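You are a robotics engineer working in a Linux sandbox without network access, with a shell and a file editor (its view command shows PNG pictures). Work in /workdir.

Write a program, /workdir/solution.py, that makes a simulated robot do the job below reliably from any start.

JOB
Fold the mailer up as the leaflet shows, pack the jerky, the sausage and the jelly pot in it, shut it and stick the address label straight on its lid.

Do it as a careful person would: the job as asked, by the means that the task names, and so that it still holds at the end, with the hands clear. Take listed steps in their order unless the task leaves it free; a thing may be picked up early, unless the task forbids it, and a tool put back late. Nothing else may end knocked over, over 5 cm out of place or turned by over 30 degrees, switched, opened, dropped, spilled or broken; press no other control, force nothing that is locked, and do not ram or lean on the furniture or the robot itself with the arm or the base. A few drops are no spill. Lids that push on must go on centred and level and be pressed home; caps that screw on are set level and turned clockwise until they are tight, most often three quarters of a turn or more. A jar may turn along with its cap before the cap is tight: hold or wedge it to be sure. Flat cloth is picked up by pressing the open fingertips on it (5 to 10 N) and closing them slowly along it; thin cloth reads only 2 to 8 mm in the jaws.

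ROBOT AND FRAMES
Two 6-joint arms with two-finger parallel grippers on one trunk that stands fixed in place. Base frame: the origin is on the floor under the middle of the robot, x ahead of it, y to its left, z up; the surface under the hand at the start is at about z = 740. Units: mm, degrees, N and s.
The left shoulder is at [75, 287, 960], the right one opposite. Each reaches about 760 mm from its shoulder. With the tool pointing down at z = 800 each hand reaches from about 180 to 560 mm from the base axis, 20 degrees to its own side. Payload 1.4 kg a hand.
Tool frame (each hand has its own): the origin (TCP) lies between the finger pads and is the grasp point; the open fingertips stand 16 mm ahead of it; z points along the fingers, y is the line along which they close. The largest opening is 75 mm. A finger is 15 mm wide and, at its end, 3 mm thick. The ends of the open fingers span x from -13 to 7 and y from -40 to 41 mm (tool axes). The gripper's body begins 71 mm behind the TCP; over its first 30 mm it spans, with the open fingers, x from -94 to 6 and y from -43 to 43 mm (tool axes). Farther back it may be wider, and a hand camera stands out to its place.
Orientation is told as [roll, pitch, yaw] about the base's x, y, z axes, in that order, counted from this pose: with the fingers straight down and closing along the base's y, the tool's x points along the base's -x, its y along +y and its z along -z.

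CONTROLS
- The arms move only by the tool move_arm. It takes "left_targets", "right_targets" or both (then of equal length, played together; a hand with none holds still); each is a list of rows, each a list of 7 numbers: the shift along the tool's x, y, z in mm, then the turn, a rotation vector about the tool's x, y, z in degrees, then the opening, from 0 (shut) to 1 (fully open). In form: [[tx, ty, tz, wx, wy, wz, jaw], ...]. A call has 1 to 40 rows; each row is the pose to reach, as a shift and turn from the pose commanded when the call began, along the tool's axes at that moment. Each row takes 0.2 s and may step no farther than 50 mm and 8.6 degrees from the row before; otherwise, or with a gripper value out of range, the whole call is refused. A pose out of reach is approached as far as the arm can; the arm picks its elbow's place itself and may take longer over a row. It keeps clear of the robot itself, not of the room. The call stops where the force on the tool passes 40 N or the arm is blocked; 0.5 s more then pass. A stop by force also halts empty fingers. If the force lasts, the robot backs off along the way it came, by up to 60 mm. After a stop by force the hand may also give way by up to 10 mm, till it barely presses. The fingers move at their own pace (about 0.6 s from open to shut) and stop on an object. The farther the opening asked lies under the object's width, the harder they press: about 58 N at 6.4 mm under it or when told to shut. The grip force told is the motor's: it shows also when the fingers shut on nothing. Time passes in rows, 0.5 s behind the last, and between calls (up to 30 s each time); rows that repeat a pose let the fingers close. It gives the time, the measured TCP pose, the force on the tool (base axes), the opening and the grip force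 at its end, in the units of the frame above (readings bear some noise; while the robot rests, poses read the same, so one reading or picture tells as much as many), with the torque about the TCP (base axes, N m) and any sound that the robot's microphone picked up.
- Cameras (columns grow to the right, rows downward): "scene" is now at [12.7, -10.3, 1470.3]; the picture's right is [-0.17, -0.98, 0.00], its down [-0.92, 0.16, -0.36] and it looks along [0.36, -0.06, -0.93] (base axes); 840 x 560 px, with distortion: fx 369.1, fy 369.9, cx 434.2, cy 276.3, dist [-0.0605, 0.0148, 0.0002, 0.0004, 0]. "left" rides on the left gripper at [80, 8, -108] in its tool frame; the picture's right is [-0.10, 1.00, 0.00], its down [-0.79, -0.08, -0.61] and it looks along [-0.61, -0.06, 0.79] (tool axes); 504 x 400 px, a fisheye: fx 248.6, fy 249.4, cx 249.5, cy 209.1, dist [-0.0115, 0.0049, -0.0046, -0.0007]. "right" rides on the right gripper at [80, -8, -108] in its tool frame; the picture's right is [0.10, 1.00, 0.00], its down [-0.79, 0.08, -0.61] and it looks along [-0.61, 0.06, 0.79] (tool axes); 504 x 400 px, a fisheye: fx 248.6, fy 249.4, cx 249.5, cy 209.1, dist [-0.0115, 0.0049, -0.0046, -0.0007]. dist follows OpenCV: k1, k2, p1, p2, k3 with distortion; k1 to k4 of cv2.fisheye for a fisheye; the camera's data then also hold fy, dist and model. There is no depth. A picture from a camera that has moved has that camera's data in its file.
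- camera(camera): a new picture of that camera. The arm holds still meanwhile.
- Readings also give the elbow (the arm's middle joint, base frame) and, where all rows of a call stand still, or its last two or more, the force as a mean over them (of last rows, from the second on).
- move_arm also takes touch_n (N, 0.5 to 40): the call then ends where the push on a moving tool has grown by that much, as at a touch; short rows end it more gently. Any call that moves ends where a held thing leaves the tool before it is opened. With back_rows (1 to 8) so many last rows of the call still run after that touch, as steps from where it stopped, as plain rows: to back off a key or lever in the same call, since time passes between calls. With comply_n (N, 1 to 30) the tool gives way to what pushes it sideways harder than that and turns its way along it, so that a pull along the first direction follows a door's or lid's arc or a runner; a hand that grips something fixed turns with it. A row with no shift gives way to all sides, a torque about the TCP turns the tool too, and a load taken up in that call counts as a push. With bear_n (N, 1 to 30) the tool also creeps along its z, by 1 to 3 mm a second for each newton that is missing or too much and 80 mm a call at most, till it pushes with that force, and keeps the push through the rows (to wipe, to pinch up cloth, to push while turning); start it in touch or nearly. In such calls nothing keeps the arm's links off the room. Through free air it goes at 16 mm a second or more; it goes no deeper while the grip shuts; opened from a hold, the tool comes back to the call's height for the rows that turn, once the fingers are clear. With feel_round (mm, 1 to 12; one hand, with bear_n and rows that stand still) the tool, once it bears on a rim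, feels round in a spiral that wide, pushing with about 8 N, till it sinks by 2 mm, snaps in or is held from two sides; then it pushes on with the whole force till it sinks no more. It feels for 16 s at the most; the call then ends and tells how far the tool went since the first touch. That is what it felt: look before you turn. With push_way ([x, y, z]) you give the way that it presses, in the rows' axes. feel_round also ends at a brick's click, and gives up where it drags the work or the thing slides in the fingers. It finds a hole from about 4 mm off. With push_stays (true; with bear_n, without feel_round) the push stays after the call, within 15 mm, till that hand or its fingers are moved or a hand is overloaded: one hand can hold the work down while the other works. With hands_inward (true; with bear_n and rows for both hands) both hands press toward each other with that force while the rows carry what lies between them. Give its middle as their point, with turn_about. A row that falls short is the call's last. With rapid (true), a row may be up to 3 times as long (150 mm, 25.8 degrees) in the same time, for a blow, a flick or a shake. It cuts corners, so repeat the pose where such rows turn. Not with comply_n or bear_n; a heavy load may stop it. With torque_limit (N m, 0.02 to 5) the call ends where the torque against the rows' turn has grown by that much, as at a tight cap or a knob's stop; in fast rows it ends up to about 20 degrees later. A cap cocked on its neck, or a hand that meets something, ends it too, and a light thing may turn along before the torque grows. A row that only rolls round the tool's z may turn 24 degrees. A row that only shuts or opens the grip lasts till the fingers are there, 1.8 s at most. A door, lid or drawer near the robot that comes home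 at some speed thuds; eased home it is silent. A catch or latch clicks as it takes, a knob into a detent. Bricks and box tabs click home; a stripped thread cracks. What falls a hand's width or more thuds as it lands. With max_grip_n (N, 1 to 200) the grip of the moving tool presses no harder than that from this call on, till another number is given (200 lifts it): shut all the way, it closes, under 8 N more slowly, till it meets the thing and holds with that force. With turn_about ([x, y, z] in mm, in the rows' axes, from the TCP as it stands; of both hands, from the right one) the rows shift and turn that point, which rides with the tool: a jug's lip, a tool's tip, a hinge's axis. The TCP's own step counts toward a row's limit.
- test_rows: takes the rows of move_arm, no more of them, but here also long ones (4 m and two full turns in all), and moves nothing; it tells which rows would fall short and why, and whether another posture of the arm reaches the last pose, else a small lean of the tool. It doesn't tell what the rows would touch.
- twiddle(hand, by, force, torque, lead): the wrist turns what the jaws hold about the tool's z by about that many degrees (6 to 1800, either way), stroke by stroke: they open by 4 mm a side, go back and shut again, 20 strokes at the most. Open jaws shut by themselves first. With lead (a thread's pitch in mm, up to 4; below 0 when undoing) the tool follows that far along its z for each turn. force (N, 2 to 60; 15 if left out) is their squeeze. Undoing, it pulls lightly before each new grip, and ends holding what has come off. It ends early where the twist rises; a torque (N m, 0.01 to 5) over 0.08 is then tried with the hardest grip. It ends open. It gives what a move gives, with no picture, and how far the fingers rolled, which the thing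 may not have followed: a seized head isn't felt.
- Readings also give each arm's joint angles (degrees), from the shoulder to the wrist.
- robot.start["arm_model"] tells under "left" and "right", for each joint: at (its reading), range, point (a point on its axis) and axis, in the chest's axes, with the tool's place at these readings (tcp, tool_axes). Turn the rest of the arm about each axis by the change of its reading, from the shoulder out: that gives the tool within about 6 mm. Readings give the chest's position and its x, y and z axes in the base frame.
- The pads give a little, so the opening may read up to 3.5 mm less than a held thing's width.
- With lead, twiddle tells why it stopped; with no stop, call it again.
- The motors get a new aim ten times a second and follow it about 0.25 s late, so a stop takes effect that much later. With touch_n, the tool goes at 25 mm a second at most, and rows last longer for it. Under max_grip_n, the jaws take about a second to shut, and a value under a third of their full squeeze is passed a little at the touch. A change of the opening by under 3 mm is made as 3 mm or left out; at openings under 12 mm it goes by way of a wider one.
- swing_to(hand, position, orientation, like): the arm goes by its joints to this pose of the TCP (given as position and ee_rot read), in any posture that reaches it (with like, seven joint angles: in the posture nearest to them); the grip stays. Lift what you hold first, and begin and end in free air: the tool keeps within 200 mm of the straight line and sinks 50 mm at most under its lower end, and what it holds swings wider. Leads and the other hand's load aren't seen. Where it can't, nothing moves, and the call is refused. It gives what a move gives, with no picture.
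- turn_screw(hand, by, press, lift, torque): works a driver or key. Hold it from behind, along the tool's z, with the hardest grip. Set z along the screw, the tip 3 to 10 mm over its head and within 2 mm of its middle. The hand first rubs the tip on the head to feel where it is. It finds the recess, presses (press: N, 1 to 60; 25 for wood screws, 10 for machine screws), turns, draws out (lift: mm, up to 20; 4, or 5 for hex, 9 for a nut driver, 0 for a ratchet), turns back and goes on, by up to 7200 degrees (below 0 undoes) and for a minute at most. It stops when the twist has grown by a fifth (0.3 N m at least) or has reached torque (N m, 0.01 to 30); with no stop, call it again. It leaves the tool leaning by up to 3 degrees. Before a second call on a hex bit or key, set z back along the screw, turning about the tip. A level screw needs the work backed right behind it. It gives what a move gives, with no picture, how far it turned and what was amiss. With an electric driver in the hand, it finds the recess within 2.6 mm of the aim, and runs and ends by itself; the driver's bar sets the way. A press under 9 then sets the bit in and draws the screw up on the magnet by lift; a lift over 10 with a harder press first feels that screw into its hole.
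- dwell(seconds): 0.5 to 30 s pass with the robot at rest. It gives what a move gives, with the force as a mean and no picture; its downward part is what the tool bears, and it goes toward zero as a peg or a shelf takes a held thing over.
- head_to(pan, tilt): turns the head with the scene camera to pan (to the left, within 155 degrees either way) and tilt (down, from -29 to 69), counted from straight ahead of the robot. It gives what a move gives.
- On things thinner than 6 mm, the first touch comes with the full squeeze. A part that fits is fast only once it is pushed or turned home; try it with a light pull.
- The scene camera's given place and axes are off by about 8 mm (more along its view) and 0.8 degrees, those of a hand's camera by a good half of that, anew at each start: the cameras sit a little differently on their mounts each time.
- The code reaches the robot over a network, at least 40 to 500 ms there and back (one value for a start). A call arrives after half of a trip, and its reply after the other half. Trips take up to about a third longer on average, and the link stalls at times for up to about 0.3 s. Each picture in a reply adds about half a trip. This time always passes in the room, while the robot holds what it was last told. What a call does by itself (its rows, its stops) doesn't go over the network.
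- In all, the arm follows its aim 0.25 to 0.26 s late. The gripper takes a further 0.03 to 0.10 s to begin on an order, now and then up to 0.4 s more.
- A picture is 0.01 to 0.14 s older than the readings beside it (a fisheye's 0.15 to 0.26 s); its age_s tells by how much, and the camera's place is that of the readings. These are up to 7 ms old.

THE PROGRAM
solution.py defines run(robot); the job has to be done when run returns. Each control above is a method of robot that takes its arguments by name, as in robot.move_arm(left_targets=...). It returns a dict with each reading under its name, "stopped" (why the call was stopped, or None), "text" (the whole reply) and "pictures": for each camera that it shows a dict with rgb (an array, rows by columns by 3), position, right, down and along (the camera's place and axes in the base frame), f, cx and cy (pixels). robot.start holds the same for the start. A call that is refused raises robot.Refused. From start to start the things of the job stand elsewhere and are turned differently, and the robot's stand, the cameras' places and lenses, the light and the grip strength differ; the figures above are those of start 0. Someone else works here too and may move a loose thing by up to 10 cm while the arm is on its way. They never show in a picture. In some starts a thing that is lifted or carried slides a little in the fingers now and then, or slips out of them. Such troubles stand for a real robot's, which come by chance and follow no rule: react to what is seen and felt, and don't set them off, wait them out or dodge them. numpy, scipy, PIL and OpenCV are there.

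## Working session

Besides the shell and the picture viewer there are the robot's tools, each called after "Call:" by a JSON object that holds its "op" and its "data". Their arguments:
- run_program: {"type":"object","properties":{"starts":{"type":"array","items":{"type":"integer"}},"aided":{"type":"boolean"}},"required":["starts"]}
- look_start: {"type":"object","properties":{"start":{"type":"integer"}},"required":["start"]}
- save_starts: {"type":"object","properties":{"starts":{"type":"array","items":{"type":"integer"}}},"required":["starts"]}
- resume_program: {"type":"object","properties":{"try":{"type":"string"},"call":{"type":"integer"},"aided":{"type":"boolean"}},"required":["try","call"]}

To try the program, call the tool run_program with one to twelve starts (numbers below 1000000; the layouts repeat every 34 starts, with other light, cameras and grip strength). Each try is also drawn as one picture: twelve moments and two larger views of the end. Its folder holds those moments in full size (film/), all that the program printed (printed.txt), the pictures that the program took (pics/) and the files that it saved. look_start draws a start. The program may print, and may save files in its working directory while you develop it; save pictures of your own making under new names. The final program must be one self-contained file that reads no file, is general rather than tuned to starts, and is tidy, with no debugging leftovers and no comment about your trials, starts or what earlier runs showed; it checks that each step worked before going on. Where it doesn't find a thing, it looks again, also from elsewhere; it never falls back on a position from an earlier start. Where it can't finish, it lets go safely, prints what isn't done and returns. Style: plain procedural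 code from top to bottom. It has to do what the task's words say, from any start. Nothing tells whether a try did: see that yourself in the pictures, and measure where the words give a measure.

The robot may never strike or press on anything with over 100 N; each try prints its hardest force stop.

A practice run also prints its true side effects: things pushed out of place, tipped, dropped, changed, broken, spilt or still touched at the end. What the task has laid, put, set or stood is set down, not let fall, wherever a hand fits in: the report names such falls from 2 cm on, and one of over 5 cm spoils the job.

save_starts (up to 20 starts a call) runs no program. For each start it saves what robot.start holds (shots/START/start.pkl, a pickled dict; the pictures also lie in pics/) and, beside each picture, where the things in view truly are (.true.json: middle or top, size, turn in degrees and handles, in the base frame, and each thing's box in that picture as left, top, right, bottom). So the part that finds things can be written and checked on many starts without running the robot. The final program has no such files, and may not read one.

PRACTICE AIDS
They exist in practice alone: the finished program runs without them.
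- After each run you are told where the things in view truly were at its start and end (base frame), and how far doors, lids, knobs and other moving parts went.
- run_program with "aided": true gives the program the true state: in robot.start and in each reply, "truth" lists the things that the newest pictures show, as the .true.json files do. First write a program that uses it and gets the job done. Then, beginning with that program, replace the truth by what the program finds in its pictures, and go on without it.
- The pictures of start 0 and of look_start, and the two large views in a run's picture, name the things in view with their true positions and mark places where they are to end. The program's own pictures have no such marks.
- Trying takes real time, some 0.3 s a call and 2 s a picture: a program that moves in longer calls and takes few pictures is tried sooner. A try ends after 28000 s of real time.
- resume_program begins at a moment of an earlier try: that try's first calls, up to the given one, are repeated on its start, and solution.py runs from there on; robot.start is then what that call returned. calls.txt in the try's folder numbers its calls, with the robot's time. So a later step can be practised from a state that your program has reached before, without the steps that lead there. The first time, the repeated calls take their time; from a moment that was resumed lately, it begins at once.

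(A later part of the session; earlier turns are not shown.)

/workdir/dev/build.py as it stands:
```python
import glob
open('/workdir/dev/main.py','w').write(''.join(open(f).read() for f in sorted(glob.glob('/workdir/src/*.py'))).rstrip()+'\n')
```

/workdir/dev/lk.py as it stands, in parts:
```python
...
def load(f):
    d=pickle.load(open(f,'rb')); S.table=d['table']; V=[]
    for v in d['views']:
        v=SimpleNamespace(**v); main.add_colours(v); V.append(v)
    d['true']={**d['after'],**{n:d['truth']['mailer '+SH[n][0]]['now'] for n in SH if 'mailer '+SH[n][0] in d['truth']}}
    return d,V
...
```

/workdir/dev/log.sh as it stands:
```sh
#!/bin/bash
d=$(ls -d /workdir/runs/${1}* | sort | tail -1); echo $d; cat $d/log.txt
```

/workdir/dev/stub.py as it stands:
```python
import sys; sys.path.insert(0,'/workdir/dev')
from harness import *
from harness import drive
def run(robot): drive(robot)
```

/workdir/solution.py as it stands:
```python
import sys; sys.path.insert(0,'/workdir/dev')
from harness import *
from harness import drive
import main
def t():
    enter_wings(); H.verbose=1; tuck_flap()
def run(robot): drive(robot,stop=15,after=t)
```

```bash
cd /workdir; dev/log.sh 103 | cut -c1-170; ls runs | tail -30
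```

```text
/workdir/runs/103_start1
  714 enter_wings:1744 lid=-6 lw=104 rw=104 l[-77 56 142]g50 r[ 77 54 142]g50
  715 enter_wings:1746 lid=43 l[-80  1 105]g41 r[ 80  1 104]g42
  716 enter_wings:1749 M436,-31,0 y-93 t0 lid=56 lw=110 rw=108 l[-85 -5 96]g26 r[86 -4 96]g26
  717 enter_wings:1750 lw=102 rw=101 
  718 enter_wings:1751 B=91 lid=39 lw=88 rw=88 l[-160  12 143]g60 r[159 12 142]g60
  725 LOOK look_at_lid:1653 d0.000 2.3s err -8.3,-3.1,0.7 B=88/91 lid=43/39 lw=78/88
  726 tuck_flap:1776  r[122 98 113]g0
  727 tuck_flap:1777  r[90 94 18]g0
  728 tuck_flap:1778 M434,-31,0 y-94 t0 r[92 68 -1]g0
  729 tuck_flap:1781  l[ 54 -28 196]g75
  730 tuck_flap:1782  l[ 54 -28 166]g75
  731 tuck_flap:1783 tf=62 l[ 55 -27 159]g75
  732 tuck_flap:1783 tf=70 l[ 55 -25 151]g75
  733 tuck_flap:1783 tf=79 l[ 55 -23 142]g75
  734 tuck_flap:1783 lid=42 tf=91 l[ 55 -19 126]g75
  735 tuck_flap:1783 tf=96 l[ 55 -17 127]g65
  736 tuck_flap:1783 lid=48 tf=105 l[ 56 -15 121]g62
  737 tuck_flap:1783 lid=51 tf=107 l[ 55 -19 116]g57
  738 tuck_flap:1783 lid=55 tf=114 l[ 55 -19 110]g53
  739 tuck_flap:1783 tf=118 l[ 56 -17 109]g53
  740 tuck_flap:1783 tf=120 l[ 57 -18 104]g53
  741 tuck_flap:1783  l[ 57 -18 103]g53
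  742 tuck_flap:1783  l[ 58 -19 101]g53
  743 tuck_flap:1783  l[ 58 -20 100]g53
  744 tuck_flap:1783 tf=119 l[ 59 -22 101]g53
  745 tuck_flap:1783 lid=57 tf=116 l[ 60 -26 101]g53
  746 tuck_flap:1783 lid=65 tf=108 l[ 59 -30 95]g53
  747 tuck_flap:1783 lid=72 tf=103 l[ 57 -35 87]g62
  748 tuck_flap:1783 lid=75 tf=101 l[ 55 -40 83]g72
  749 tuck_flap:1788 lid=91 tf=88 l[ 55 -44 63]g72
  751 tuck_flap:1790  l[ 53 -43 193]g72
  752 tuck_flap:1791  r[120 95 106]g0
  753 look_at_lid:1652  l[-382 -92 224]g75
  754 look_at_lid:1652  r[318 -64 224]g75
  759 LOOK look_at_lid:1653 d0.000 2.2s err -8.0,-2.2,0.9 lid=101/91 tf=108/88 lw=66/89
086_start22
087_start22
088_start22
089_start0
089_start1
089_start10
089_start13
089_start25
089_start30
090_start30
091_start30
092_start30
093_start30
094_start30
095_start30
096_start30
097_start30
098_start30
099_start1
099_start13
099_start17
099_start2
099_start22
099_start25
099_start31
099_start9
100_start9
101_start1
102_start1
103_start1
```

```bash
cd /workdir; cat src/3_room.py; cat dev/t39.out | cut -c1-250
```

```text
# ---------------------------------------------------------------- finding and carrying the foods

GRIP_FORCE = 8
GRIP_HEIGHT = {'sausage': 9, 'jerky': 7, 'jelly pot': 14}  # of the fingertips over the thing's foot
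MAP_CORNER, MAP_CELL, MAP_SHAPE = vec(0, -900), 4, (450, 250)


def locate(name):
    """Find a food or the label anywhere on the table, from more than one side if need be."""
    hand = 'right' if name == 'label' else 'left'
    s, best = SIDE[hand], None
    for camera, spot in (('scene', None), (hand, None), (hand, (400, 330)), (hand, (400, 130)), (hand, (330, 480))):
        if spot:
            travel(hand, tip(vec(spot[0], s * spot[1], 960), DOWN, OPEN))
        found = find_thing(take_picture(camera), name, (450, s * 270), 380)
        if found and found.place[0] < S.table.back and (not best or found.score > best.score):
            best = found
        if best and best.score > (.65 if name == 'label' else .5):
            break
    if not best:
        raise Failure(f'the {name} was not found')
    S.things[name] = best
    return best


def locate_nearby(name):
    """Find a food with the left hand's camera near where it was, or else anywhere."""
    found = find_thing(take_picture('left'), name, S.things[name].place, 130)
    if not found or found.score < .5:
        park('left')
        return locate(name)
    S.things[name] = found
    return found


def rectangle(place, turn, length, width):
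    corners = vec([1, 1, 0], [-1, 1, 0], [-1, -1, 0], [1, -1, 0]) * (length / 2, width / 2, 0)
    return place + corners @ rot(Z, turn).T


def footprint(name):
    return rectangle(S.things[name].place, S.things[name].turn, *THINGS[name].size[:2])


def label_way(label):
    """The direction from the label's free end, which faces the robot, into the feeder."""
    way = rot(Z, label.turn) @ X
    return way * np.sign(way[0])


def feeder_outline():
    label = S.things['label']
    return closed_line(rectangle(label.place + 42 * label_way(label), label.turn, 120, 120), 10)


def room_from(polygons):
    """A function that tells how far points on the table lie from the nearest of these polygons."""
    taken = draw(MAP_SHAPE, [(polygon[:, :2] - MAP_CORNER) / MAP_CELL for polygon in polygons])
    distance = cv2.distanceTransform(1 - taken, cv2.DIST_L2, 5).clip(0, 100) * MAP_CELL
    return lambda points: sample(distance, (points[..., :2] - MAP_CORNER) / MAP_CELL)


def room_from_others(name):
    return room_from([footprint(other) for other in FOODS if other != name and other not in S.packed])


def holding_pose(name, place, R, lift=0):
    return tip(place + Z * (GRIP_HEIGHT[name] + lift), R)


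def holding_ease(name, place, R, room, lifts=(0, 45, 90)):
    """The ease of coming down on a place with these tool axes; `room` is that from the other foods."""
    balls = holding_pose(name, place, R)[0] + HAND_BALLS[:, :3] @ R.T
    clear = np.maximum(room(balls), balls[:, 2] - TABLE_Z - 38) - HAND_BALLS[:, 3]
    return min(clear.min(), *(ease('left', holding_pose(name, place, R, lift)) for lift in lifts))


def closing_across(turn, tilt):
    """Tool axes that close across the direction `turn`."""
    way = rot(Z, turn) @ X
    return tilted(-way, tilt, way)


def grasps(name, tilts=(0, 10, 20), thing=None, least=4):
    """Tool axes with which the left hand can take a food where it lies, or as `thing` would lie; the best first."""
    thing, room, options = thing or S.things[name], room_from_others(name), []
    fingers = rectangle(-6.5 * X, 0, 27, THINGS[name].size[1] + 28)
    for turn in range(0, 360, 20) if name == 'jelly pot' else (thing.turn, thing.turn + 180):
        finger_room = room(thing.place + fingers @ rot(Z, turn).T).min()
        for tilt in tilts:
            R = closing_across(turn, tilt)
            spare = holding_ease(name, thing.place, R, room)
            if spare > least:
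                options.append((abs(tilt) - min(20, spare) - 4 * min(12, finger_room), R))
    return [R for _, R in sorted(options, key=lambda option: option[0])]


def drag_nearer(name):
    """Take a food that no proper grasp reaches by one end, askew if need be, and drag it along the table."""
    thing, room, (length, width, _) = S.things[name], room_from_others(name), THINGS[name].size
    shift, options = 80 * unit(vec(430, 340, TABLE_Z) - thing.place), []
    for along, flip, skew, tilt in product((1, -1), (0, 180), range(-20, 21, 10), range(-30, 51, 10)):
        end, R = thing.place + rot(Z, thing.turn) @ X * along * .6 * (length - width), closing_across(thing.turn + flip + skew, tilt)
        spare = min(holding_ease(name, end + share * shift, R, room, (0, 45)) for share in (0, .5, 1))
        options.append((10 * min(4, spare) - abs(skew) - abs(tilt) / 3, end, R))
    _, end, R = max(options, key=lambda option: option[0])
    travel('left', (*holding_pose(name, end, R, 45)[:2], OPEN), 100)
    move('left', holding_pose(name, end, R, 2), step=10)
    jaws('left', 0, GRIP_FORCE)
    move('left', holding_pose(name, end + shift, R, 2), step=10)
    jaws('left', OPEN)
    lift_off('left', height=70)
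    thing.place = thing.place + shift


def pick(name, plan):
    """Take a food with the left hand. plan() gives the tool axes to use and what else goes with them."""
    width = THINGS[name].size[1]
    for _ in range(5):
        choice = plan()
        if not choice:
            return None
        R, place, turn = choice[0], S.things[name].place, S.things[name].turn
        travel('left', (*holding_pose(name, place, R, 60)[:2], min(OPEN, width + 22)), 100)
        seen = locate_nearby(name)
        turned = 0 if name == 'jelly pot' else wrap(2 * (seen.turn - turn)) / 2
        if np.linalg.norm(seen.place - place) > 15 or abs(turned) > 8:
            continue
        R = rot(Z, turned) @ R
        over, down = (holding_pose(name, seen.place, R, lift) for lift in (40, 0))
        travel('left', (*over[:2], min(OPEN, width + 22)), 0 if np.linalg.norm(where('left') - place) < 100 else 100)
        trail = (where('left') - over[0] - R @ TIP) * (1, 1, 0)
        move('left', (down[0] - .7 * trail, R, None), step=12)
        if where('left')[2] < TABLE_Z + GRIP_HEIGHT[name] + 7:
            jaws('left', 0, GRIP_FORCE)
            if abs(jaw_gap('left') - width) < 9:
                move('left', holding_pose(name, seen.place, R, 48), step=15)
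                if holds(name):
                    return rot(Z, -turned) @ R, *choice[1:]
            jaws('left', min(OPEN, width + 22))
        move('left', holding_pose(name, seen.place, R, 90))
        locate_nearby(name)
    raise Failure(f'the {name} could not be picked up')


def holds(name):
    return abs(jaw_gap('left') - THINGS[name].size[1]) < 12


def free_spot(name, keep_out):
    """A grasp for a food and the handiest place outside `keep_out` where that grasp can set it."""
    thing, others = S.things[name], room_from_others(name)
    outline = closed_line(footprint(name), 15) - thing.place
    places = vec(450, 450, TABLE_Z) + square(260, 13).reshape(-1, 3)
    options = []
    for turn in [0] if name == 'jelly pot' else np.arange(0, 180, 15):
        points = places[:, None] + outline @ rot(Z, turn).T
        on_table = (points[..., 0].min(1) > S.table.front + 8) & (points[..., 1].max(1) < S.table.left - 12) & \
                   (points[..., 0].max(1) < S.table.back - 15)
        room = np.minimum(keep_out(points).min(1) - 12, others(points).min(1) - 30)
        cost = np.abs(np.hypot(*(places - shoulder('left'))[:, :2].T) - 350).clip(110) - 3 * room.clip(0, 12) + \
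            .15 * np.linalg.norm(places - thing.place, axis=1)
        options += [(cost[i], places[i], turn) for i in np.flatnonzero(on_table & (room > 0))]
    ways, spare = [R for tilt in (0, 10, 20, -10, 30, -20, 40, -30, 50) for R in grasps(name, [tilt])[:2]], None
    for _, place, turn in sorted(options, key=lambda option: option[0])[:100]:
        spins = sorted(range(-150, 151, 30), key=abs) if name == 'jelly pot' else (turn, turn + 180)
        choice = next(((R, place, spin) for R, spin in product(ways, spins)
                       if holding_ease(name, place, rot(Z, spin) @ R, others) > 4), None)
        if choice and grasps(name, thing=SimpleNamespace(place=place, turn=thing.turn + turn), least=10):
            return choice
        spare = spare or choice
    return spare


def set_aside(name, keep_out):
    """Move a food to a free place within easy reach."""
    choice = pick(name, lambda: free_spot(name, keep_out))
    if choice:
        R, place, spin = choice
        R = rot(Z, spin) @ R
        travel('left', holding_pose(name, place, R, 48))
        if holds(name):
            move('left', holding_pose(name, place, R, 12), holding_pose(name, place, R), step=10)
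        jaws('left', min(OPEN, THINGS[name].size[1] + 20))
        move('left', holding_pose(name, place, R, 90))
        S.things[name].place = place
    else:
        drag_nearer(name)
    locate_nearby(name)


# ---------------------------------------------------------------- making room and laying out the blank

BLANK_MIDDLE = vec(0, 45, 0)
BLANK_RADIUS = 280
CREEP = .35
DRAG_POINTS = [(x, y) for x in (-65, 65) for y in (-96, 0, 96, 165, 220, 280)] + [(x, 0) for x in (-210, -135, 135, 210)]


def choose_spots():
    """Where the floor is to lie for the walls, for the right side and for the rest: clear of the feeder."""
    x = max(385, S.table.front + 80)
    dx, y = (feeder_outline() - (x, 0, 0))[:, :2].T

    def clear_of_disc(radius):
        return np.max(y + np.sqrt((radius ** 2 - dx ** 2).clip(0)), where=np.abs(dx) < radius, initial=-999)

    def clear_of_strip(near, far, width):
        return np.max(y + width, where=(dx > near) & (dx < far), initial=-30)

    walls = max(clear_of_strip(-70, 150, 271), clear_of_disc(BLANK_RADIUS + 12) - BLANK_MIDDLE[1], clear_of_disc(265))
    right = max(walls, clear_of_strip(-70, 150, 387), clear_of_strip(-180, 300, 345))
    S.spots = {'walls': (x, walls, 0), 'right': (x, right, -90), 'rest': (x, clear_of_strip(-200, 200, 250), -90)}


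def blank_route():
    """Poses of the blank's middle from where it lies to its place for the walls: first shifted, then turned."""
    x, y, yaw = S.spots['walls']
    start, goal = box_point(*BLANK_MIDDLE), vec(x, y, TABLE_Z) + BLANK_MIDDLE
    corner = vec(start[0], goal[1], TABLE_Z) if goal[1] > start[1] else vec(goal[0], start[1], TABLE_Z)
    corner = (start + goal) / 4 + corner / 2
    turn = wrap(yaw - S.box['yaw'])
    route = [(middle, S.box['yaw']) for a, b in ((start, corner), (corner, goal))
             for middle in np.linspace(a, b, int(np.linalg.norm(b - a) / 20) + 1, endpoint=False)]
    return route + [(goal, S.box['yaw'] + part) for part in np.linspace(0, turn, int(abs(turn) / 6) + 2)]


def work_area():
    """Room from all that the card and the hands will sweep on the table."""
    boxes = []
    for middle, yaw in blank_route():
        x, y, _ = middle - rot(Z, yaw) @ BLANK_MIDDLE
        boxes.append({**S.box, 'x': x, 'y': y, 'yaw': yaw})
    for x, y, yaw in np.linspace(S.spots['walls'], S.spots['right'], 13):
        boxes.append({**S.box, 'x': x, 'y': y, 'yaw': yaw, 'back': 90, 'front': 90})
    x, y, _ = S.spots['walls']
    rest = S.spots['rest'][1]
    hands = [rectangle(vec(x + ahead, start + width / 2, 0), 0, depth, width)
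             for ahead, depth, start, width in ((42, 150, y, 450), (35, 150, rest, 380), (40, 400, rest, 310))]
    return room_from(hands + [rim for box in boxes for rim in np.split(card_points(box)[0], RIM_ENDS)])


def make_room():
    """Move the foods that lie where the mailer is to be folded, or are hard to reach."""
    locate('label')
    choose_spots()
    for name in FOODS:
        locate(name)
    keep_out = work_area()
    for moves in range(10):
        in_the_way = [name for name in FOODS if keep_out(closed_line(footprint(name), 10)).min() < 4
                      or moves < 5 and not grasps(name, range(-30, 31, 10))]
        if not in_the_way:
            return
        set_aside(next((name for name in in_the_way if free_spot(name, keep_out)), in_the_way[0]), keep_out)
    raise Failure('the foods could not be moved out of the way')


def drag_poses(points, route):
    """Both hands' poses with their fingertips on two points of the blank, as far as they can follow its route.

    The fingertips creep on the card, so they go farther than it is meant to.
    """
    poses, (first_middle, first_yaw) = [], route[0]
    for middle, yaw in route:
        middle, yaw = middle + CREEP * (middle - first_middle), yaw + CREEP * (yaw - first_yaw)
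        spots = {hand: middle + rot(Z, yaw) @ (vec(*point, 3) - BLANK_MIDDLE) for hand, point in zip(SIDE, points)}
        apart, nearest = spots['left'] - spots['right'], min(spot[0] for spot in spots.values())
        if apart[1] < 120 or np.linalg.norm(apart) < 185 or nearest < S.table.front + 20:
            break
        pair = {hand: tip(spot, tilted(-SIDE[hand] * unit(apart), 20, rot(Z, -35 * SIDE[hand]) @ (shoulder(hand) - spot)), 0)
                for hand, spot in spots.items()}
        if min(ease(hand, (p + lift * Z, R)) for hand, (p, R, _) in pair.items() for lift in (0, 70)) < 10:
            break
        poses.append(pair)
    return poses


def drag_blank():
    """Press both hands on the blank and take it as far along its route as they can."""
    route = blank_route()
    pairs = sorted(((a, b) for a in DRAG_POINTS for b in DRAG_POINTS), key=lambda pair: -np.hypot(*np.subtract(*pair)))
    poses = max((drag_poses(pair, route) for pair in pairs), key=len)
    if len(poses) < 2:
        raise Failure('the blank lies out of reach')
    move_hands({hand: [(p + 70 * Z, R, 0)] for hand, (p, R, _) in poses[0].items()}, step=40)
    move_hands({hand: [(p + 10 * Z, R, 0), lean(hand, (p, R, 0), -10 * Z)] for hand, (p, R, _) in poses[0].items()}, step=15)
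    for hand in SIDE:
        points = np.array([p + R @ TIP for p, R, _ in (pair[hand] for pair in poses)])
        for pair, way in zip(poses[1:], unit(np.diff(points, axis=0) + 1e-6)):
            pair[hand] = lean(hand, pair[hand], 5 * way - 10 * Z)
    move_hands({hand: [pair[hand] for pair in poses[1:]] for hand in SIDE}, step=15)
    lift_off('left', 'right', height=70)
    middle, yaw = route[len(poses) - 1]
    S.box['x'], S.box['y'], _ = middle - rot(Z, yaw) @ BLANK_MIDDLE
    S.box['yaw'] = wrap(yaw)


def is_at(spot, slack=15, turn=5):
    x, y, yaw = S.spots[spot]
    return np.hypot(S.box['x'] - x, S.box['y'] - y) < slack and abs(wrap(S.box['yaw'] - yaw)) < turn


def lay_out_blank():
    """Bring the blank in front of the robot, its lid to the left."""
    park('left', 'right')
    for _ in range(14):
        look('left', 'right')
        if is_at('walls'):
            return park('left', 'right')
        drag_blank()
    raise Failure('the blank could not be laid out')


0 | 1s | sausa [240. 272.]->[281. 398.] s0 t0 | jerky [406. 179.]->[411. 476.] s300 t0 | jelly [378. 363.]->[216. 515.] s30 t0
1 | 1s | sausa [308. 225.]->[294. 385.] s0 t0 | jerky [589. 204.]->[554. 359.] s30 t20 | jelly [452. 274.]->[450. 463.] s30 t0
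2 | 2s | sausa [290. 355.]->[294. 385.] s135 t0 | jelly [540. 296.]->[476. 476.] s0 t0 | DRAG jerky [579.  72.] | jerky [540. 142.]->[359. 515.] s90 t20
3 | 1s | sausa [257.  82.]->[294. 385.] s105 t10 | jerky [511. 150.]->[593. 333.] s15 t20 | jelly [482. 385.]->[515. 463.] s0 t0
4 | 1s | sausa [457. 437.]->[463. 515.] s315 t0 | jerky [301. 339.]->[255. 489.] s30 t0 | jelly [333. 439.]->[333. 593.] s0 t0
5 | 1s | sausa [351. 306.]->[294. 385.] s165 t0 | jerky [456. 217.]->[346. 528.] s30 t0 | jelly [439. 452.]->[463. 476.] s0 t0
6 | 1s | sausa [450. 289.]->[450. 476.] s15 t0 | jerky [618. 131.]->[580. 385.] s345 t40 | jelly [629. 286.]->[320. 450.] s-30 t30
7 | 1s | sausa [542. 278.]->[489. 463.] s300 t10 | jerky [254. 141.]->[294. 359.] s120 t10 | jelly [378. 250.]->[346. 476.] s30 t0
8 | 1s | sausa [376. 201.]->[294. 385.] s60 t0 | jerky [559. 327.]->[476. 476.] s0 t10 | jelly [389. 345.]->[359. 515.] s0 t0
9 | 1s | sausa [387. 369.]->[411. 593.] s15 t0 | DRAG jerky [211. 412.] | jerky [287. 387.]->[242. 463.] s15 t0
10 | 1s | sausa [306. 380.]->[268. 450.] s330 t0 | jerky [505. 297.]->[437. 554.] s45 t0 | jelly [280. 260.]->[229. 567.] s60 t0
11 | 1s | jerky [409. 426.]->[307. 463.] s0 t0 | jelly [386. 315.]->[333. 593.] s30 t0
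12 | 1s | sausa [517. 198.]->[476. 476.] s45 t10 | jerky [659. 124.]->[320. 476.] s45 t50 | jelly [395. 390.]->[567. 346.] s-30 t0
13 | 1s | sausa [398. 418.]->[398. 476.] s285 t0 | jerky [528. 283.]->[255. 463.] s15 t0 | jelly [302. 336.]->[281. 346.] s0 t0
14 | 1s | sausa [345. 378.]->[281. 424.] s105 t0 | jerky [534. 262.]->[476. 502.] s60 t10
15 | 1s | sausa [433. 234.]->[294. 398.] s15 t0 | jerky [534. 369.]->[476. 476.] s45 t10 | jelly [373. 348.]->[359. 515.] s0 t0
16 | 1s | sausa [378. 249.]->[411. 476.] s75 t0 | jelly [588. 184.]->[567. 424.] s0 t20
17 | 1s | sausa [371. 314.]->[346. 476.] s60 t0 | jerky [565. 290.]->[476. 502.] s120 t20 | jelly [398. 399.]->[320. 580.] s30 t0
18 | 52s | sausa [359. 225.]->[294. 385.] s150 t0 | jerky [521. 199.]->[554. 359.] s75 t10 | jelly [469.  82.]->[658. 320.] s120 t40 | jelly [658. 320.]->[645. 333.] s0 t40
19 | 1s | sausa [497. 127.]->[489. 463.] s345 t10 | jerky [367. 378.]->[294. 372.] s165 t0 | jelly [233. 139.]->[554. 333.] s30 t0
20 | 1s | sausa [326. 347.]->[294. 385.] s0 t0 | jerky [577. 229.]->[476. 489.] s315 t20 | jelly [466. 384.]->[359. 528.] s0 t0
21 | 1s | sausa [371. 245.]->[268. 424.] s0 t0 | jerky [461. 417.]->[463. 476.] s255 t0 | jelly [353. 379.]->[567. 346.] s-30 t0
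22 | 2s | sausa [394. 423.]->[398. 476.] s285 t0 | jelly [535. 221.]->[567. 346.] s30 t20 | DRAG jerky [688. 123.] | DRAG jerky [627. 174.] | jerky [566. 226.]->[554. 476.] s120 t20
23 | 1s | sausa [413. 354.]->[333. 502.] s30 t0 | jerky [650. 417.]->[554. 359.] s30 t40
24 | 2s | sausa [339. 181.]->[294. 385.] s90 t0 | jerky [488. 208.]->[580. 333.] s15 t20 | jelly [477.  85.]->[541. 450.] s30 t0
25 | 7s | sausa [317. 194.]->[294. 385.] s60 t0 | jerky [567. 161.]->[632. 398.] s330 t50 | jerky [632. 398.]->[632. 398.] s0 t50 | jerky [632. 398.]->[632. 398.] s0 t50 | jerky [632. 398.]->[632. 398.] s0 t50
26 | 1s | sausa [341. 436.]->[307. 437.] s60 t0 | jerky [477. 198.]->[476. 489.] s0 t0 | jelly [367. 264.]->[372. 567.] s30 t0
27 | 1s | sausa [388. 385.]->[359. 476.] s285 t0 | jerky [581. 316.]->[424. 580.] s15 t20 | jelly [456. 392.]->[281. 554.] s30 t0
28 | 1s | sausa [377. 320.]->[307. 437.] s105 t0 | jerky [257. 279.]->[463. 489.] s120 t0 | jelly [552. 299.]->[567. 346.] s150 t0
29 | 1s | sausa [537. 462.]->[450. 541.] s330 t20 | jerky [549. 353.]->[307. 554.] s45 t10
30 | 1s | sausa [525. 344.]->[476. 476.] s315 t10 | jelly [234. 243.]->[242. 541.] s60 t0
31 | 1s | sausa [473. 377.]->[398. 606.] s45 t0 | jerky [498. 506.]->[528. 554.] s285 t20 | jelly [412. 509.]->[359. 684.] s0 t0
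32 | 1s | sausa [556. 266.]->[463. 515.] s105 t10 | jerky [381. 434.]->[346. 476.] s75 t0 | jelly [275. 242.]->[294. 346.] s30 t0
33 | 1s | jerky [435. 460.]->[437. 489.] s45 t0
```

```bash
cd /workdir; ls runs/103_start1 runs/103_start1/film; grep -n "THINGS = " -A 10 src/2_vision.py; grep -n "PANELS = " -A 32 src/2_vision.py; python - <<'E'
import pickle,glob
for f in sorted(glob.glob('/workdir/runs/103_start1/look*.pkl')):
    d=pickle.load(open(f,'rb'))
    for n in ('mailer','jelly pot','jerky','sausage'):
        t=d['truth'].get(n); print(n,{k:t[k] for k in t if k in('centre','size','yaw','tilt','top')})
E
```

```text
runs/103_start1:
calls.txt
film
film.png
log.txt
look0725.pkl
look0759.pkl
pics
printed.txt
solution.py

runs/103_start1/film:
00_1214s.png
01_1214s.png
02_1257s.png
03_1257s.png
04_1257s.png
05_1324s.png
06_1324s.png
07_1324s.png
08_1324s.png
09_1324s.png
10_1327s.png
11_1327s.png
148:THINGS = {
149-    'sausage': SimpleNamespace(size=(140, 38, 36), face=18, stencil=sausage_stencil, colours=('red', 'cream')),
150-    'jerky': SimpleNamespace(size=(100, 52, 20), face=20, stencil=jerky_stencil, colours=('green', 'cream')),
151-    'jelly pot': SimpleNamespace(size=(46, 46, 38), face=37, stencil=jelly_stencil, colours=('gold',)),
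152-    'label': SimpleNamespace(size=(84, 60, 0), face=75, stencil=label_stencil, colours=('white',)),
153-}
154-FOODS = ('sausage', 'jerky', 'jelly pot')
155-
156-
157-def colour(view, name):
158-    warmth, greenness, light = view.warmth, view.greenness, view.light
206:PANELS = card_panels()
207-RIMS = {name: closed_line([(x, y, 1.5) for x, y in panel[3]], 7) for name, panel in PANELS.items()}
208-RIM_ENDS = np.cumsum([len(rim) for rim in RIMS.values()])[:-1]
209-RIM_NEXT = np.concatenate([np.roll(part, -1) for part in np.split(np.arange(sum(map(len, RIMS.values()))), RIM_ENDS)])
210-HINGES = list(PANELS)[1:]
211-LINE_WEIGHT = 2
212-
213-
214-def card_points(box):
215-    """The rims of all panels and their normals; box holds x, y, yaw and each hinge's angle."""
216-    frames = {'floor': (rot(Z, box['yaw']), vec(box['x'], box['y'], TABLE_Z))}
217-    for name in HINGES:
218-        parent, hinge, (dx, dy), _ = PANELS[name]
219-        (R, p), fold, hinge = frames[parent], rot((dy, -dx, 0), box[name]), vec(*hinge, 1.5)
220-        frames[name] = R @ fold, p + R @ (hinge - fold @ hinge)
221-    return (np.vstack([RIMS[name] @ R.T + p for name, (R, p) in frames.items()]),
222-            np.vstack([np.tile(R[:, 2], (len(RIMS[name]), 1)) for name, (R, _) in frames.items()]))
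223-
224-
225-def silhouette(view, points):
226-    return draw(view.table.shape, np.split(project(view, points), RIM_ENDS))
227-
228-
229-def box_point(x, y, z):
230-    return vec(S.box['x'], S.box['y'], TABLE_Z) + box_way(x, y, z)
231-
232-
233-def box_way(x, y, z):
234-    return rot(Z, S.box['yaw']) @ vec(x, y, z)
235-
236-
237-def in_box(point):
238-    return (point - box_point(0, 0, 0)) @ rot(Z, S.box['yaw'])
mailer {'centre': [435.0, -31.0, 741.0], 'size': [201.0, 123.0, 3.0], 'yaw': -93.0, 'tilt': 0}
jelly pot {'centre': [422.0, -36.0, 782.0], 'size': [46.0, 46.0, 38.0], 'yaw': -103.0, 'tilt': 0}
jerky {'centre': [421.0, -34.0, 753.0], 'size': [100.0, 52.0, 20.0], 'yaw': 87.0, 'tilt': 0}
sausage {'centre': [476.0, -30.0, 761.0], 'size': [140.0, 38.0, 36.0], 'yaw': -93.0, 'tilt': 0}
mailer {'centre': [434.0, -31.0, 741.0], 'size': [201.0, 123.0, 3.0], 'yaw': -94.0, 'tilt': 0}
jelly pot {'centre': [421.0, -36.0, 782.0], 'size': [46.0, 46.0, 38.0], 'yaw': -103.0, 'tilt': 0}
jerky {'centre': [420.0, -33.0, 753.0], 'size': [100.0, 52.0, 20.0], 'yaw': 87.0, 'tilt': 0}
sausage {'centre': [476.0, -30.0, 761.0], 'size': [140.0, 38.0, 36.0], 'yaw': -93.0, 'tilt': 0}
```

View /workdir/runs/103_start1/film.png

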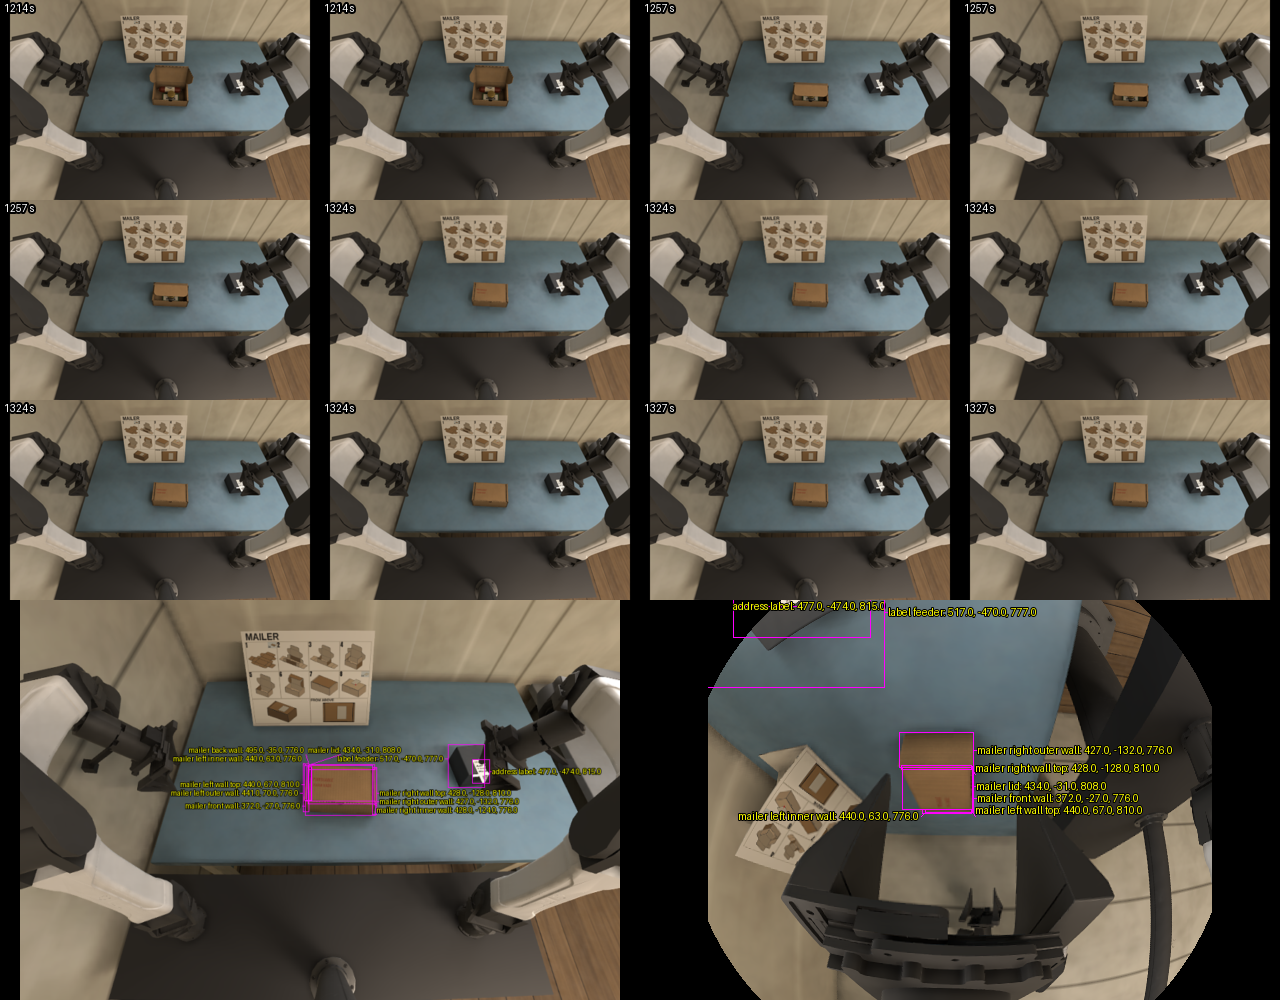

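```bash
cd /workdir; sed -n 178,206p src/2_vision.py
```

```text
# ---------------------------------------------------------------- the model of the card

def card_panels():
    """name: (parent, a point of its hinge, the way it reaches out from there, its flat outline)."""
    def mirrored(half):
        return half + [(-x, y) for x, y in half[::-1]]

    panels = {
        'floor': (None, (0, 0), (1, 0), mirrored([(100.9, -61.5), (100.9, 61.5)])),
        'front': ('floor', (0, -61.5), (0, -1), mirrored([(97.5, -61.5), (97.5, -131.3), (11, -131.3), (6, -122.5)])),
        'back': ('floor', (0, 61.5), (0, 1), mirrored([(97.5, 61.5), (97.5, 130.7)])),
        'lid': ('back', (0, 130.7), (0, 1), mirrored([(90, 130.7), (90, 250)])),
        'flap': ('lid', (0, 250), (0, 1), mirrored([(85, 250), (85, 294), (80, 305), (72, 311), (63, 313.2)])),
    }
    ear = [(97.5, 64.5), (152, 64.5), (156, 69.5), (156, 112.5), (131, 126.5), (97.5, 128.8)]
    wing = [(90, 132.5), (101, 135), (111, 139.5), (120, 146), (131, 156.5), (150, 184), (150, 221.7), (90, 244.5)]
    for side, s in (('left', -1), ('right', 1)):
        for name, parent, hinge, outline in (
                ('front ear', 'front', 97.5, [(x, -y) for x, y in ear]),
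                ('back ear', 'back', 97.5, ear),
                ('wing', 'lid', 90, wing),
                ('outer', 'floor', 100.9, [(100.9, -63), (169.7, -63), (169.7, 63), (100.9, 63)]),
                ('top', side + ' outer', 169.7, [(169.7, -59), (176.6, -58.5), (176.6, 58.5), (169.7, 59)]),
                ('inner', side + ' top', 176.6, [(176.6, -58.5), (245.5, -55.6), (245.5, 55.6), (176.6, 58.5)])):
            panels[f'{side} {name}'] = (parent, (s * hinge, 0), (s, 0), [(s * x, y) for x, y in outline])
    return panels


PANELS = card_panels()
```

```bash
cd /workdir; (cd dev; python build.py); cp dev/stub.py solution.py
```

```text
(no output)
```

Call:
{"op": "resume_program", "data": {"try": "099_start1", "call": 711, "aided": true}}

```text
start 1: the program ran to its end; ended at 1415 s after 87 calls; force stops 0; side effects: none; picture: runs/104_start1/film.png
truly, at the start (base frame, mm): mailer middle [407.0, -67.0, 741.0], turned -122.0 degrees; jerky middle [589.0, 204.0, 750.0], turned -125.0 degrees; mailer inside top [410.0, -69.0, 743.0], turned -122.0 degrees; sausage middle [308.0, 225.0, 758.0], turned 81.0 degrees; jelly pot middle [452.0, 274.0, 759.0], turned -110.0 degrees; address label middle [477.0, -474.0, 815.0], turned -83.0 degrees; mailer right front ear middle [260.0, -122.0, 741.0], turned to -0.0 degrees (shut 90.0, open 0.0); mailer right outer wall middle [335.0, -181.0, 741.0], turned to 0.0 degrees (shut 90.0, open 0.0); mailer front wall middle [326.0, -16.0, 741.0], turned to 0.0 degrees (shut 90.0, open 0.0); mailer right wall top middle [315.0, -213.0, 741.0], turned to 0.0 degrees (shut 90.0, open 0.0); mailer right inner wall middle [295.0, -245.0, 741.0], turned to 0.0 degrees (shut 90.0, open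 0.0); mailer right back ear middle [421.0, -223.0, 741.0], turned to 0.0 degrees (shut 90.0, open 0.0); mailer back wall middle [488.0, -118.0, 741.0], turned to -0.0 degrees (shut 90.0, open 0.0); mailer left front ear middle [394.0, 90.0, 741.0], turned to -0.0 degrees (shut 90.0, open 0.0); mailer left outer wall middle [479.0, 48.0, 741.0], turned to 0.0 degrees (shut 90.0, open 0.0); mailer right lid wing middle [507.0, -266.0, 741.0], turned to 0.0 degrees (shut 90.0, open 0.0)
truly, at the end (base frame, mm): address label middle [487.0, -52.0, 811.0], turned -88.0 degrees; mailer lid middle [478.0, -27.0, 808.0], turned to 91.3 degrees (shut 90.0, open 0.0); mailer back wall middle [538.0, -24.0, 776.0], turned to 90.9 degrees (shut 90.0, open 0.0); mailer right wall top middle [481.0, -124.0, 810.0], turned to 90.5 degrees (shut 90.0, open 0.0); mailer right lid wing middle [482.0, -116.0, 782.0], turned to 89.1 degrees (shut 90.0, open 0.0); mailer front wall middle [416.0, -29.0, 776.0], turned to 89.5 degrees (shut 90.0, open 0.0); mailer right inner wall middle [481.0, -121.0, 776.0], turned to 88.9 degrees (shut 90.0, open 0.0); mailer right outer wall middle [482.0, -128.0, 776.0], turned to 89.6 degrees (shut 90.0, open 0.0); mailer left wall top middle [473.0, 71.0, 810.0], turned to 91.0 degrees (shut 90.0, open 0.0); mailer left inner wall middle [474.0, 67.0, 776.0], turned to 88.4 degrees (shut 90.0, open 0.0); mailer left outer wall middle [473.0, 74.0, 776.0], turned to 89.6 degrees (shut 90.0, open 0.0); leaflet middle [819.0, 67.0, 873.0], turned -90.0 degrees; label feeder middle [517.0, -470.0, 777.0], turned -83.0 degrees
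truly, parts that move: mailer right front ear turns from 90 (shut) to 0 (open) degrees: -0 at the start, -0 to -0 on the way, -0 at the end; mailer right outer wall turns from 90 (shut) to 0 (open) degrees: 0 at the start, 0 to 89.6 on the way, 89.6 at the end; mailer front wall turns from 90 (shut) to 0 (open) degrees: 0 at the start, 0 to 89.7 on the way, 89.5 at the end; mailer right wall top turns from 90 (shut) to 0 (open) degrees: 0 at the start, 0 to 90.6 on the way, 90.5 at the end; mailer right inner wall turns from 90 (shut) to 0 (open) degrees: 0 at the start, 0 to 88.9 on the way, 88.9 at the end; mailer right back ear turns from 90 (shut) to 0 (open) degrees: 0 at the start, 0 to 0 on the way, 0 at the end; mailer back wall turns from 90 (shut) to 0 (open) degrees: -0 at the start, -0 to 91.1 on the way, 90.9 at the end; mailer left front ear turns from 90 (shut) to 0 (open) degrees: -0 at the start, -0 to -0 on the way, -0 at the end
checkpoint 0.0 15 711
15@711 16@760 FAILURE the right hand could not get there: out of reach real 251s
```

```bash
cd /workdir; dev/log.sh 104 | cut -c1-220; tail -5 runs/104_start1/calls.txt | cut -c1-300
```

```text
/workdir/runs/104_start1
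== 15 shutting the lid call 711 t1214 real 0
  714 enter_wings:1744 lid=-6 lw=104 rw=104 l[-77 55 142]g50 r[ 77 54 142]g50
  715 enter_wings:1746 lid=44 l[-80  0 105]g42 r[ 80  1 104]g42
  716 enter_wings:1749 M436,-31,0 y-93 t0 lid=57 lw=112 l[-85 -5 96]g26 r[87 -5 95]g29
  717 enter_wings:1750 lw=105 rw=102 
  718 enter_wings:1751 B=91 lid=35 lw=87 rw=87 l[-159  11 142]g60 r[158 11 143]g60
  725 LOOK look_at_lid:1653 d0.000 2.4s err -9.0,-2.5,0.7 B=88/91 lid=40/35 tf=53/57 lw=84/87
  731 tuck_flap:1783 tf=63 l[ 57 -20 164]g75
  732 tuck_flap:1783 lid=37 tf=70 l[ 56 -20 154]g75
  733 tuck_flap:1783 tf=74 l[ 56 -19 149]g75
  734 tuck_flap:1783 lid=39 tf=89 l[ 56 -14 133]g75
  735 tuck_flap:1783 lid=41 tf=97 l[ 55 -14 128]g65
  736 tuck_flap:1783 tf=102 l[ 55 -13 129]g60
  737 tuck_flap:1783 lid=46 tf=108 l[ 55 -15 122]g57
  738 tuck_flap:1783 lid=49 tf=115 l[ 55 -14 118]g53
  739 tuck_flap:1783 lid=52 tf=117 l[ 54 -16 113]g53
  740 tuck_flap:1783 tf=119 l[ 55 -16 108]g53
  742 tuck_flap:1783 lid=55 tf=121 l[ 57 -18 103]g53
  743 tuck_flap:1783 lid=58 l[ 57 -20 100]g53
  745 tuck_flap:1783 tf=118 l[ 57 -22 101]g53
  746 tuck_flap:1783 lid=60 tf=114 l[ 57 -25 99]g53
  747 tuck_flap:1783 lid=69 tf=105 lw=89 rw=89 l[ 57 -31 91]g54
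  749 tuck_flap:1783 lid=74 tf=102 l[ 58 -40 83]g72
  750 tuck_flap:1788 lid=91 tf=88 l[ 55 -43 62]g72
  760 LOOK look_at_lid:1653 d0.000 2.2s err -8.6,-3.2,0.9 lid=101/91 tf=99/88 lw=65/89
== 16 sticking the label on call 760 t1326 real 133
  767 LOOK push_mailer_:1853 d0.000 0.1s err 34.1,2.9,7.1 
  768 find label scene None
  770 find label right None
  773 find label right 0.86 err [-6. -2.] 0
  774 find label scene 0.71 err [-7. -4.] -2
  778 find label right 0.79 err [-8. -5.] 0
  780 take_label:1940 addre481,-475,129 y-83 t49 r[452 -38 149]g0
  781 held_label:1946 addre485,-46,133 y-87 t22 r[ 25 -22 147]g0
  held (45, -15, -1) (np.float64(0.0), np.float64(4.000000000000007))
  783 lay_label:1972 addre489,-48,104 y-87 t45 r[ 27 -11 128]g0
  784 lay_label:1973 addre489,-52,77 y-88 t4 r[ 29 -22 80]g0
  787 lay_label:1977 addre487,-52,71 y-88 t2 r[ 28 -44 81]g16
  788 lay_label:1978  r[ 30 -53 139]g16 right hand out of reach, approached as far as the arm can:row 5 (row 5: the arm would meet the other arm; short by 3.0 mm and 1.0 degrees)
  791 stick_label:1992  r[ 53 -44 138]g16 right hand out of reach, approached as far as the arm can:row 2 (row 2: the arm would meet the other arm; short by 9.0 mm and 2.0 degrees)
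  793 stick_label:1992  r[ 54 -44 139]g75 right hand out of reach, approached as far as the arm can:row 1 (row 1: the arm would meet the other arm; short by 3.0 mm and 0.0 degrees)
  795 stick_label:1992  r[ 54 -44 139]g75 right hand out of reach, approached as far as the arm can:row 2 (row 2: the arm would meet the other arm; short by 36.0 mm and 6.0 degrees)
  797 stick_label:1992  r[ 54 -44 139]g75 right hand out of reach, approached as far as the arm can:row 1 (row 1: the arm would meet the other arm; short by 3.0 mm and 0.0 degrees)
FAILURE the right hand could not get there: out of reach
794 1411.2 s move_arm
795 1412.3 s move_arm
796 1413.1 s move_arm
797 1414.0 s move_arm
798 1414.8 s move_arm
```

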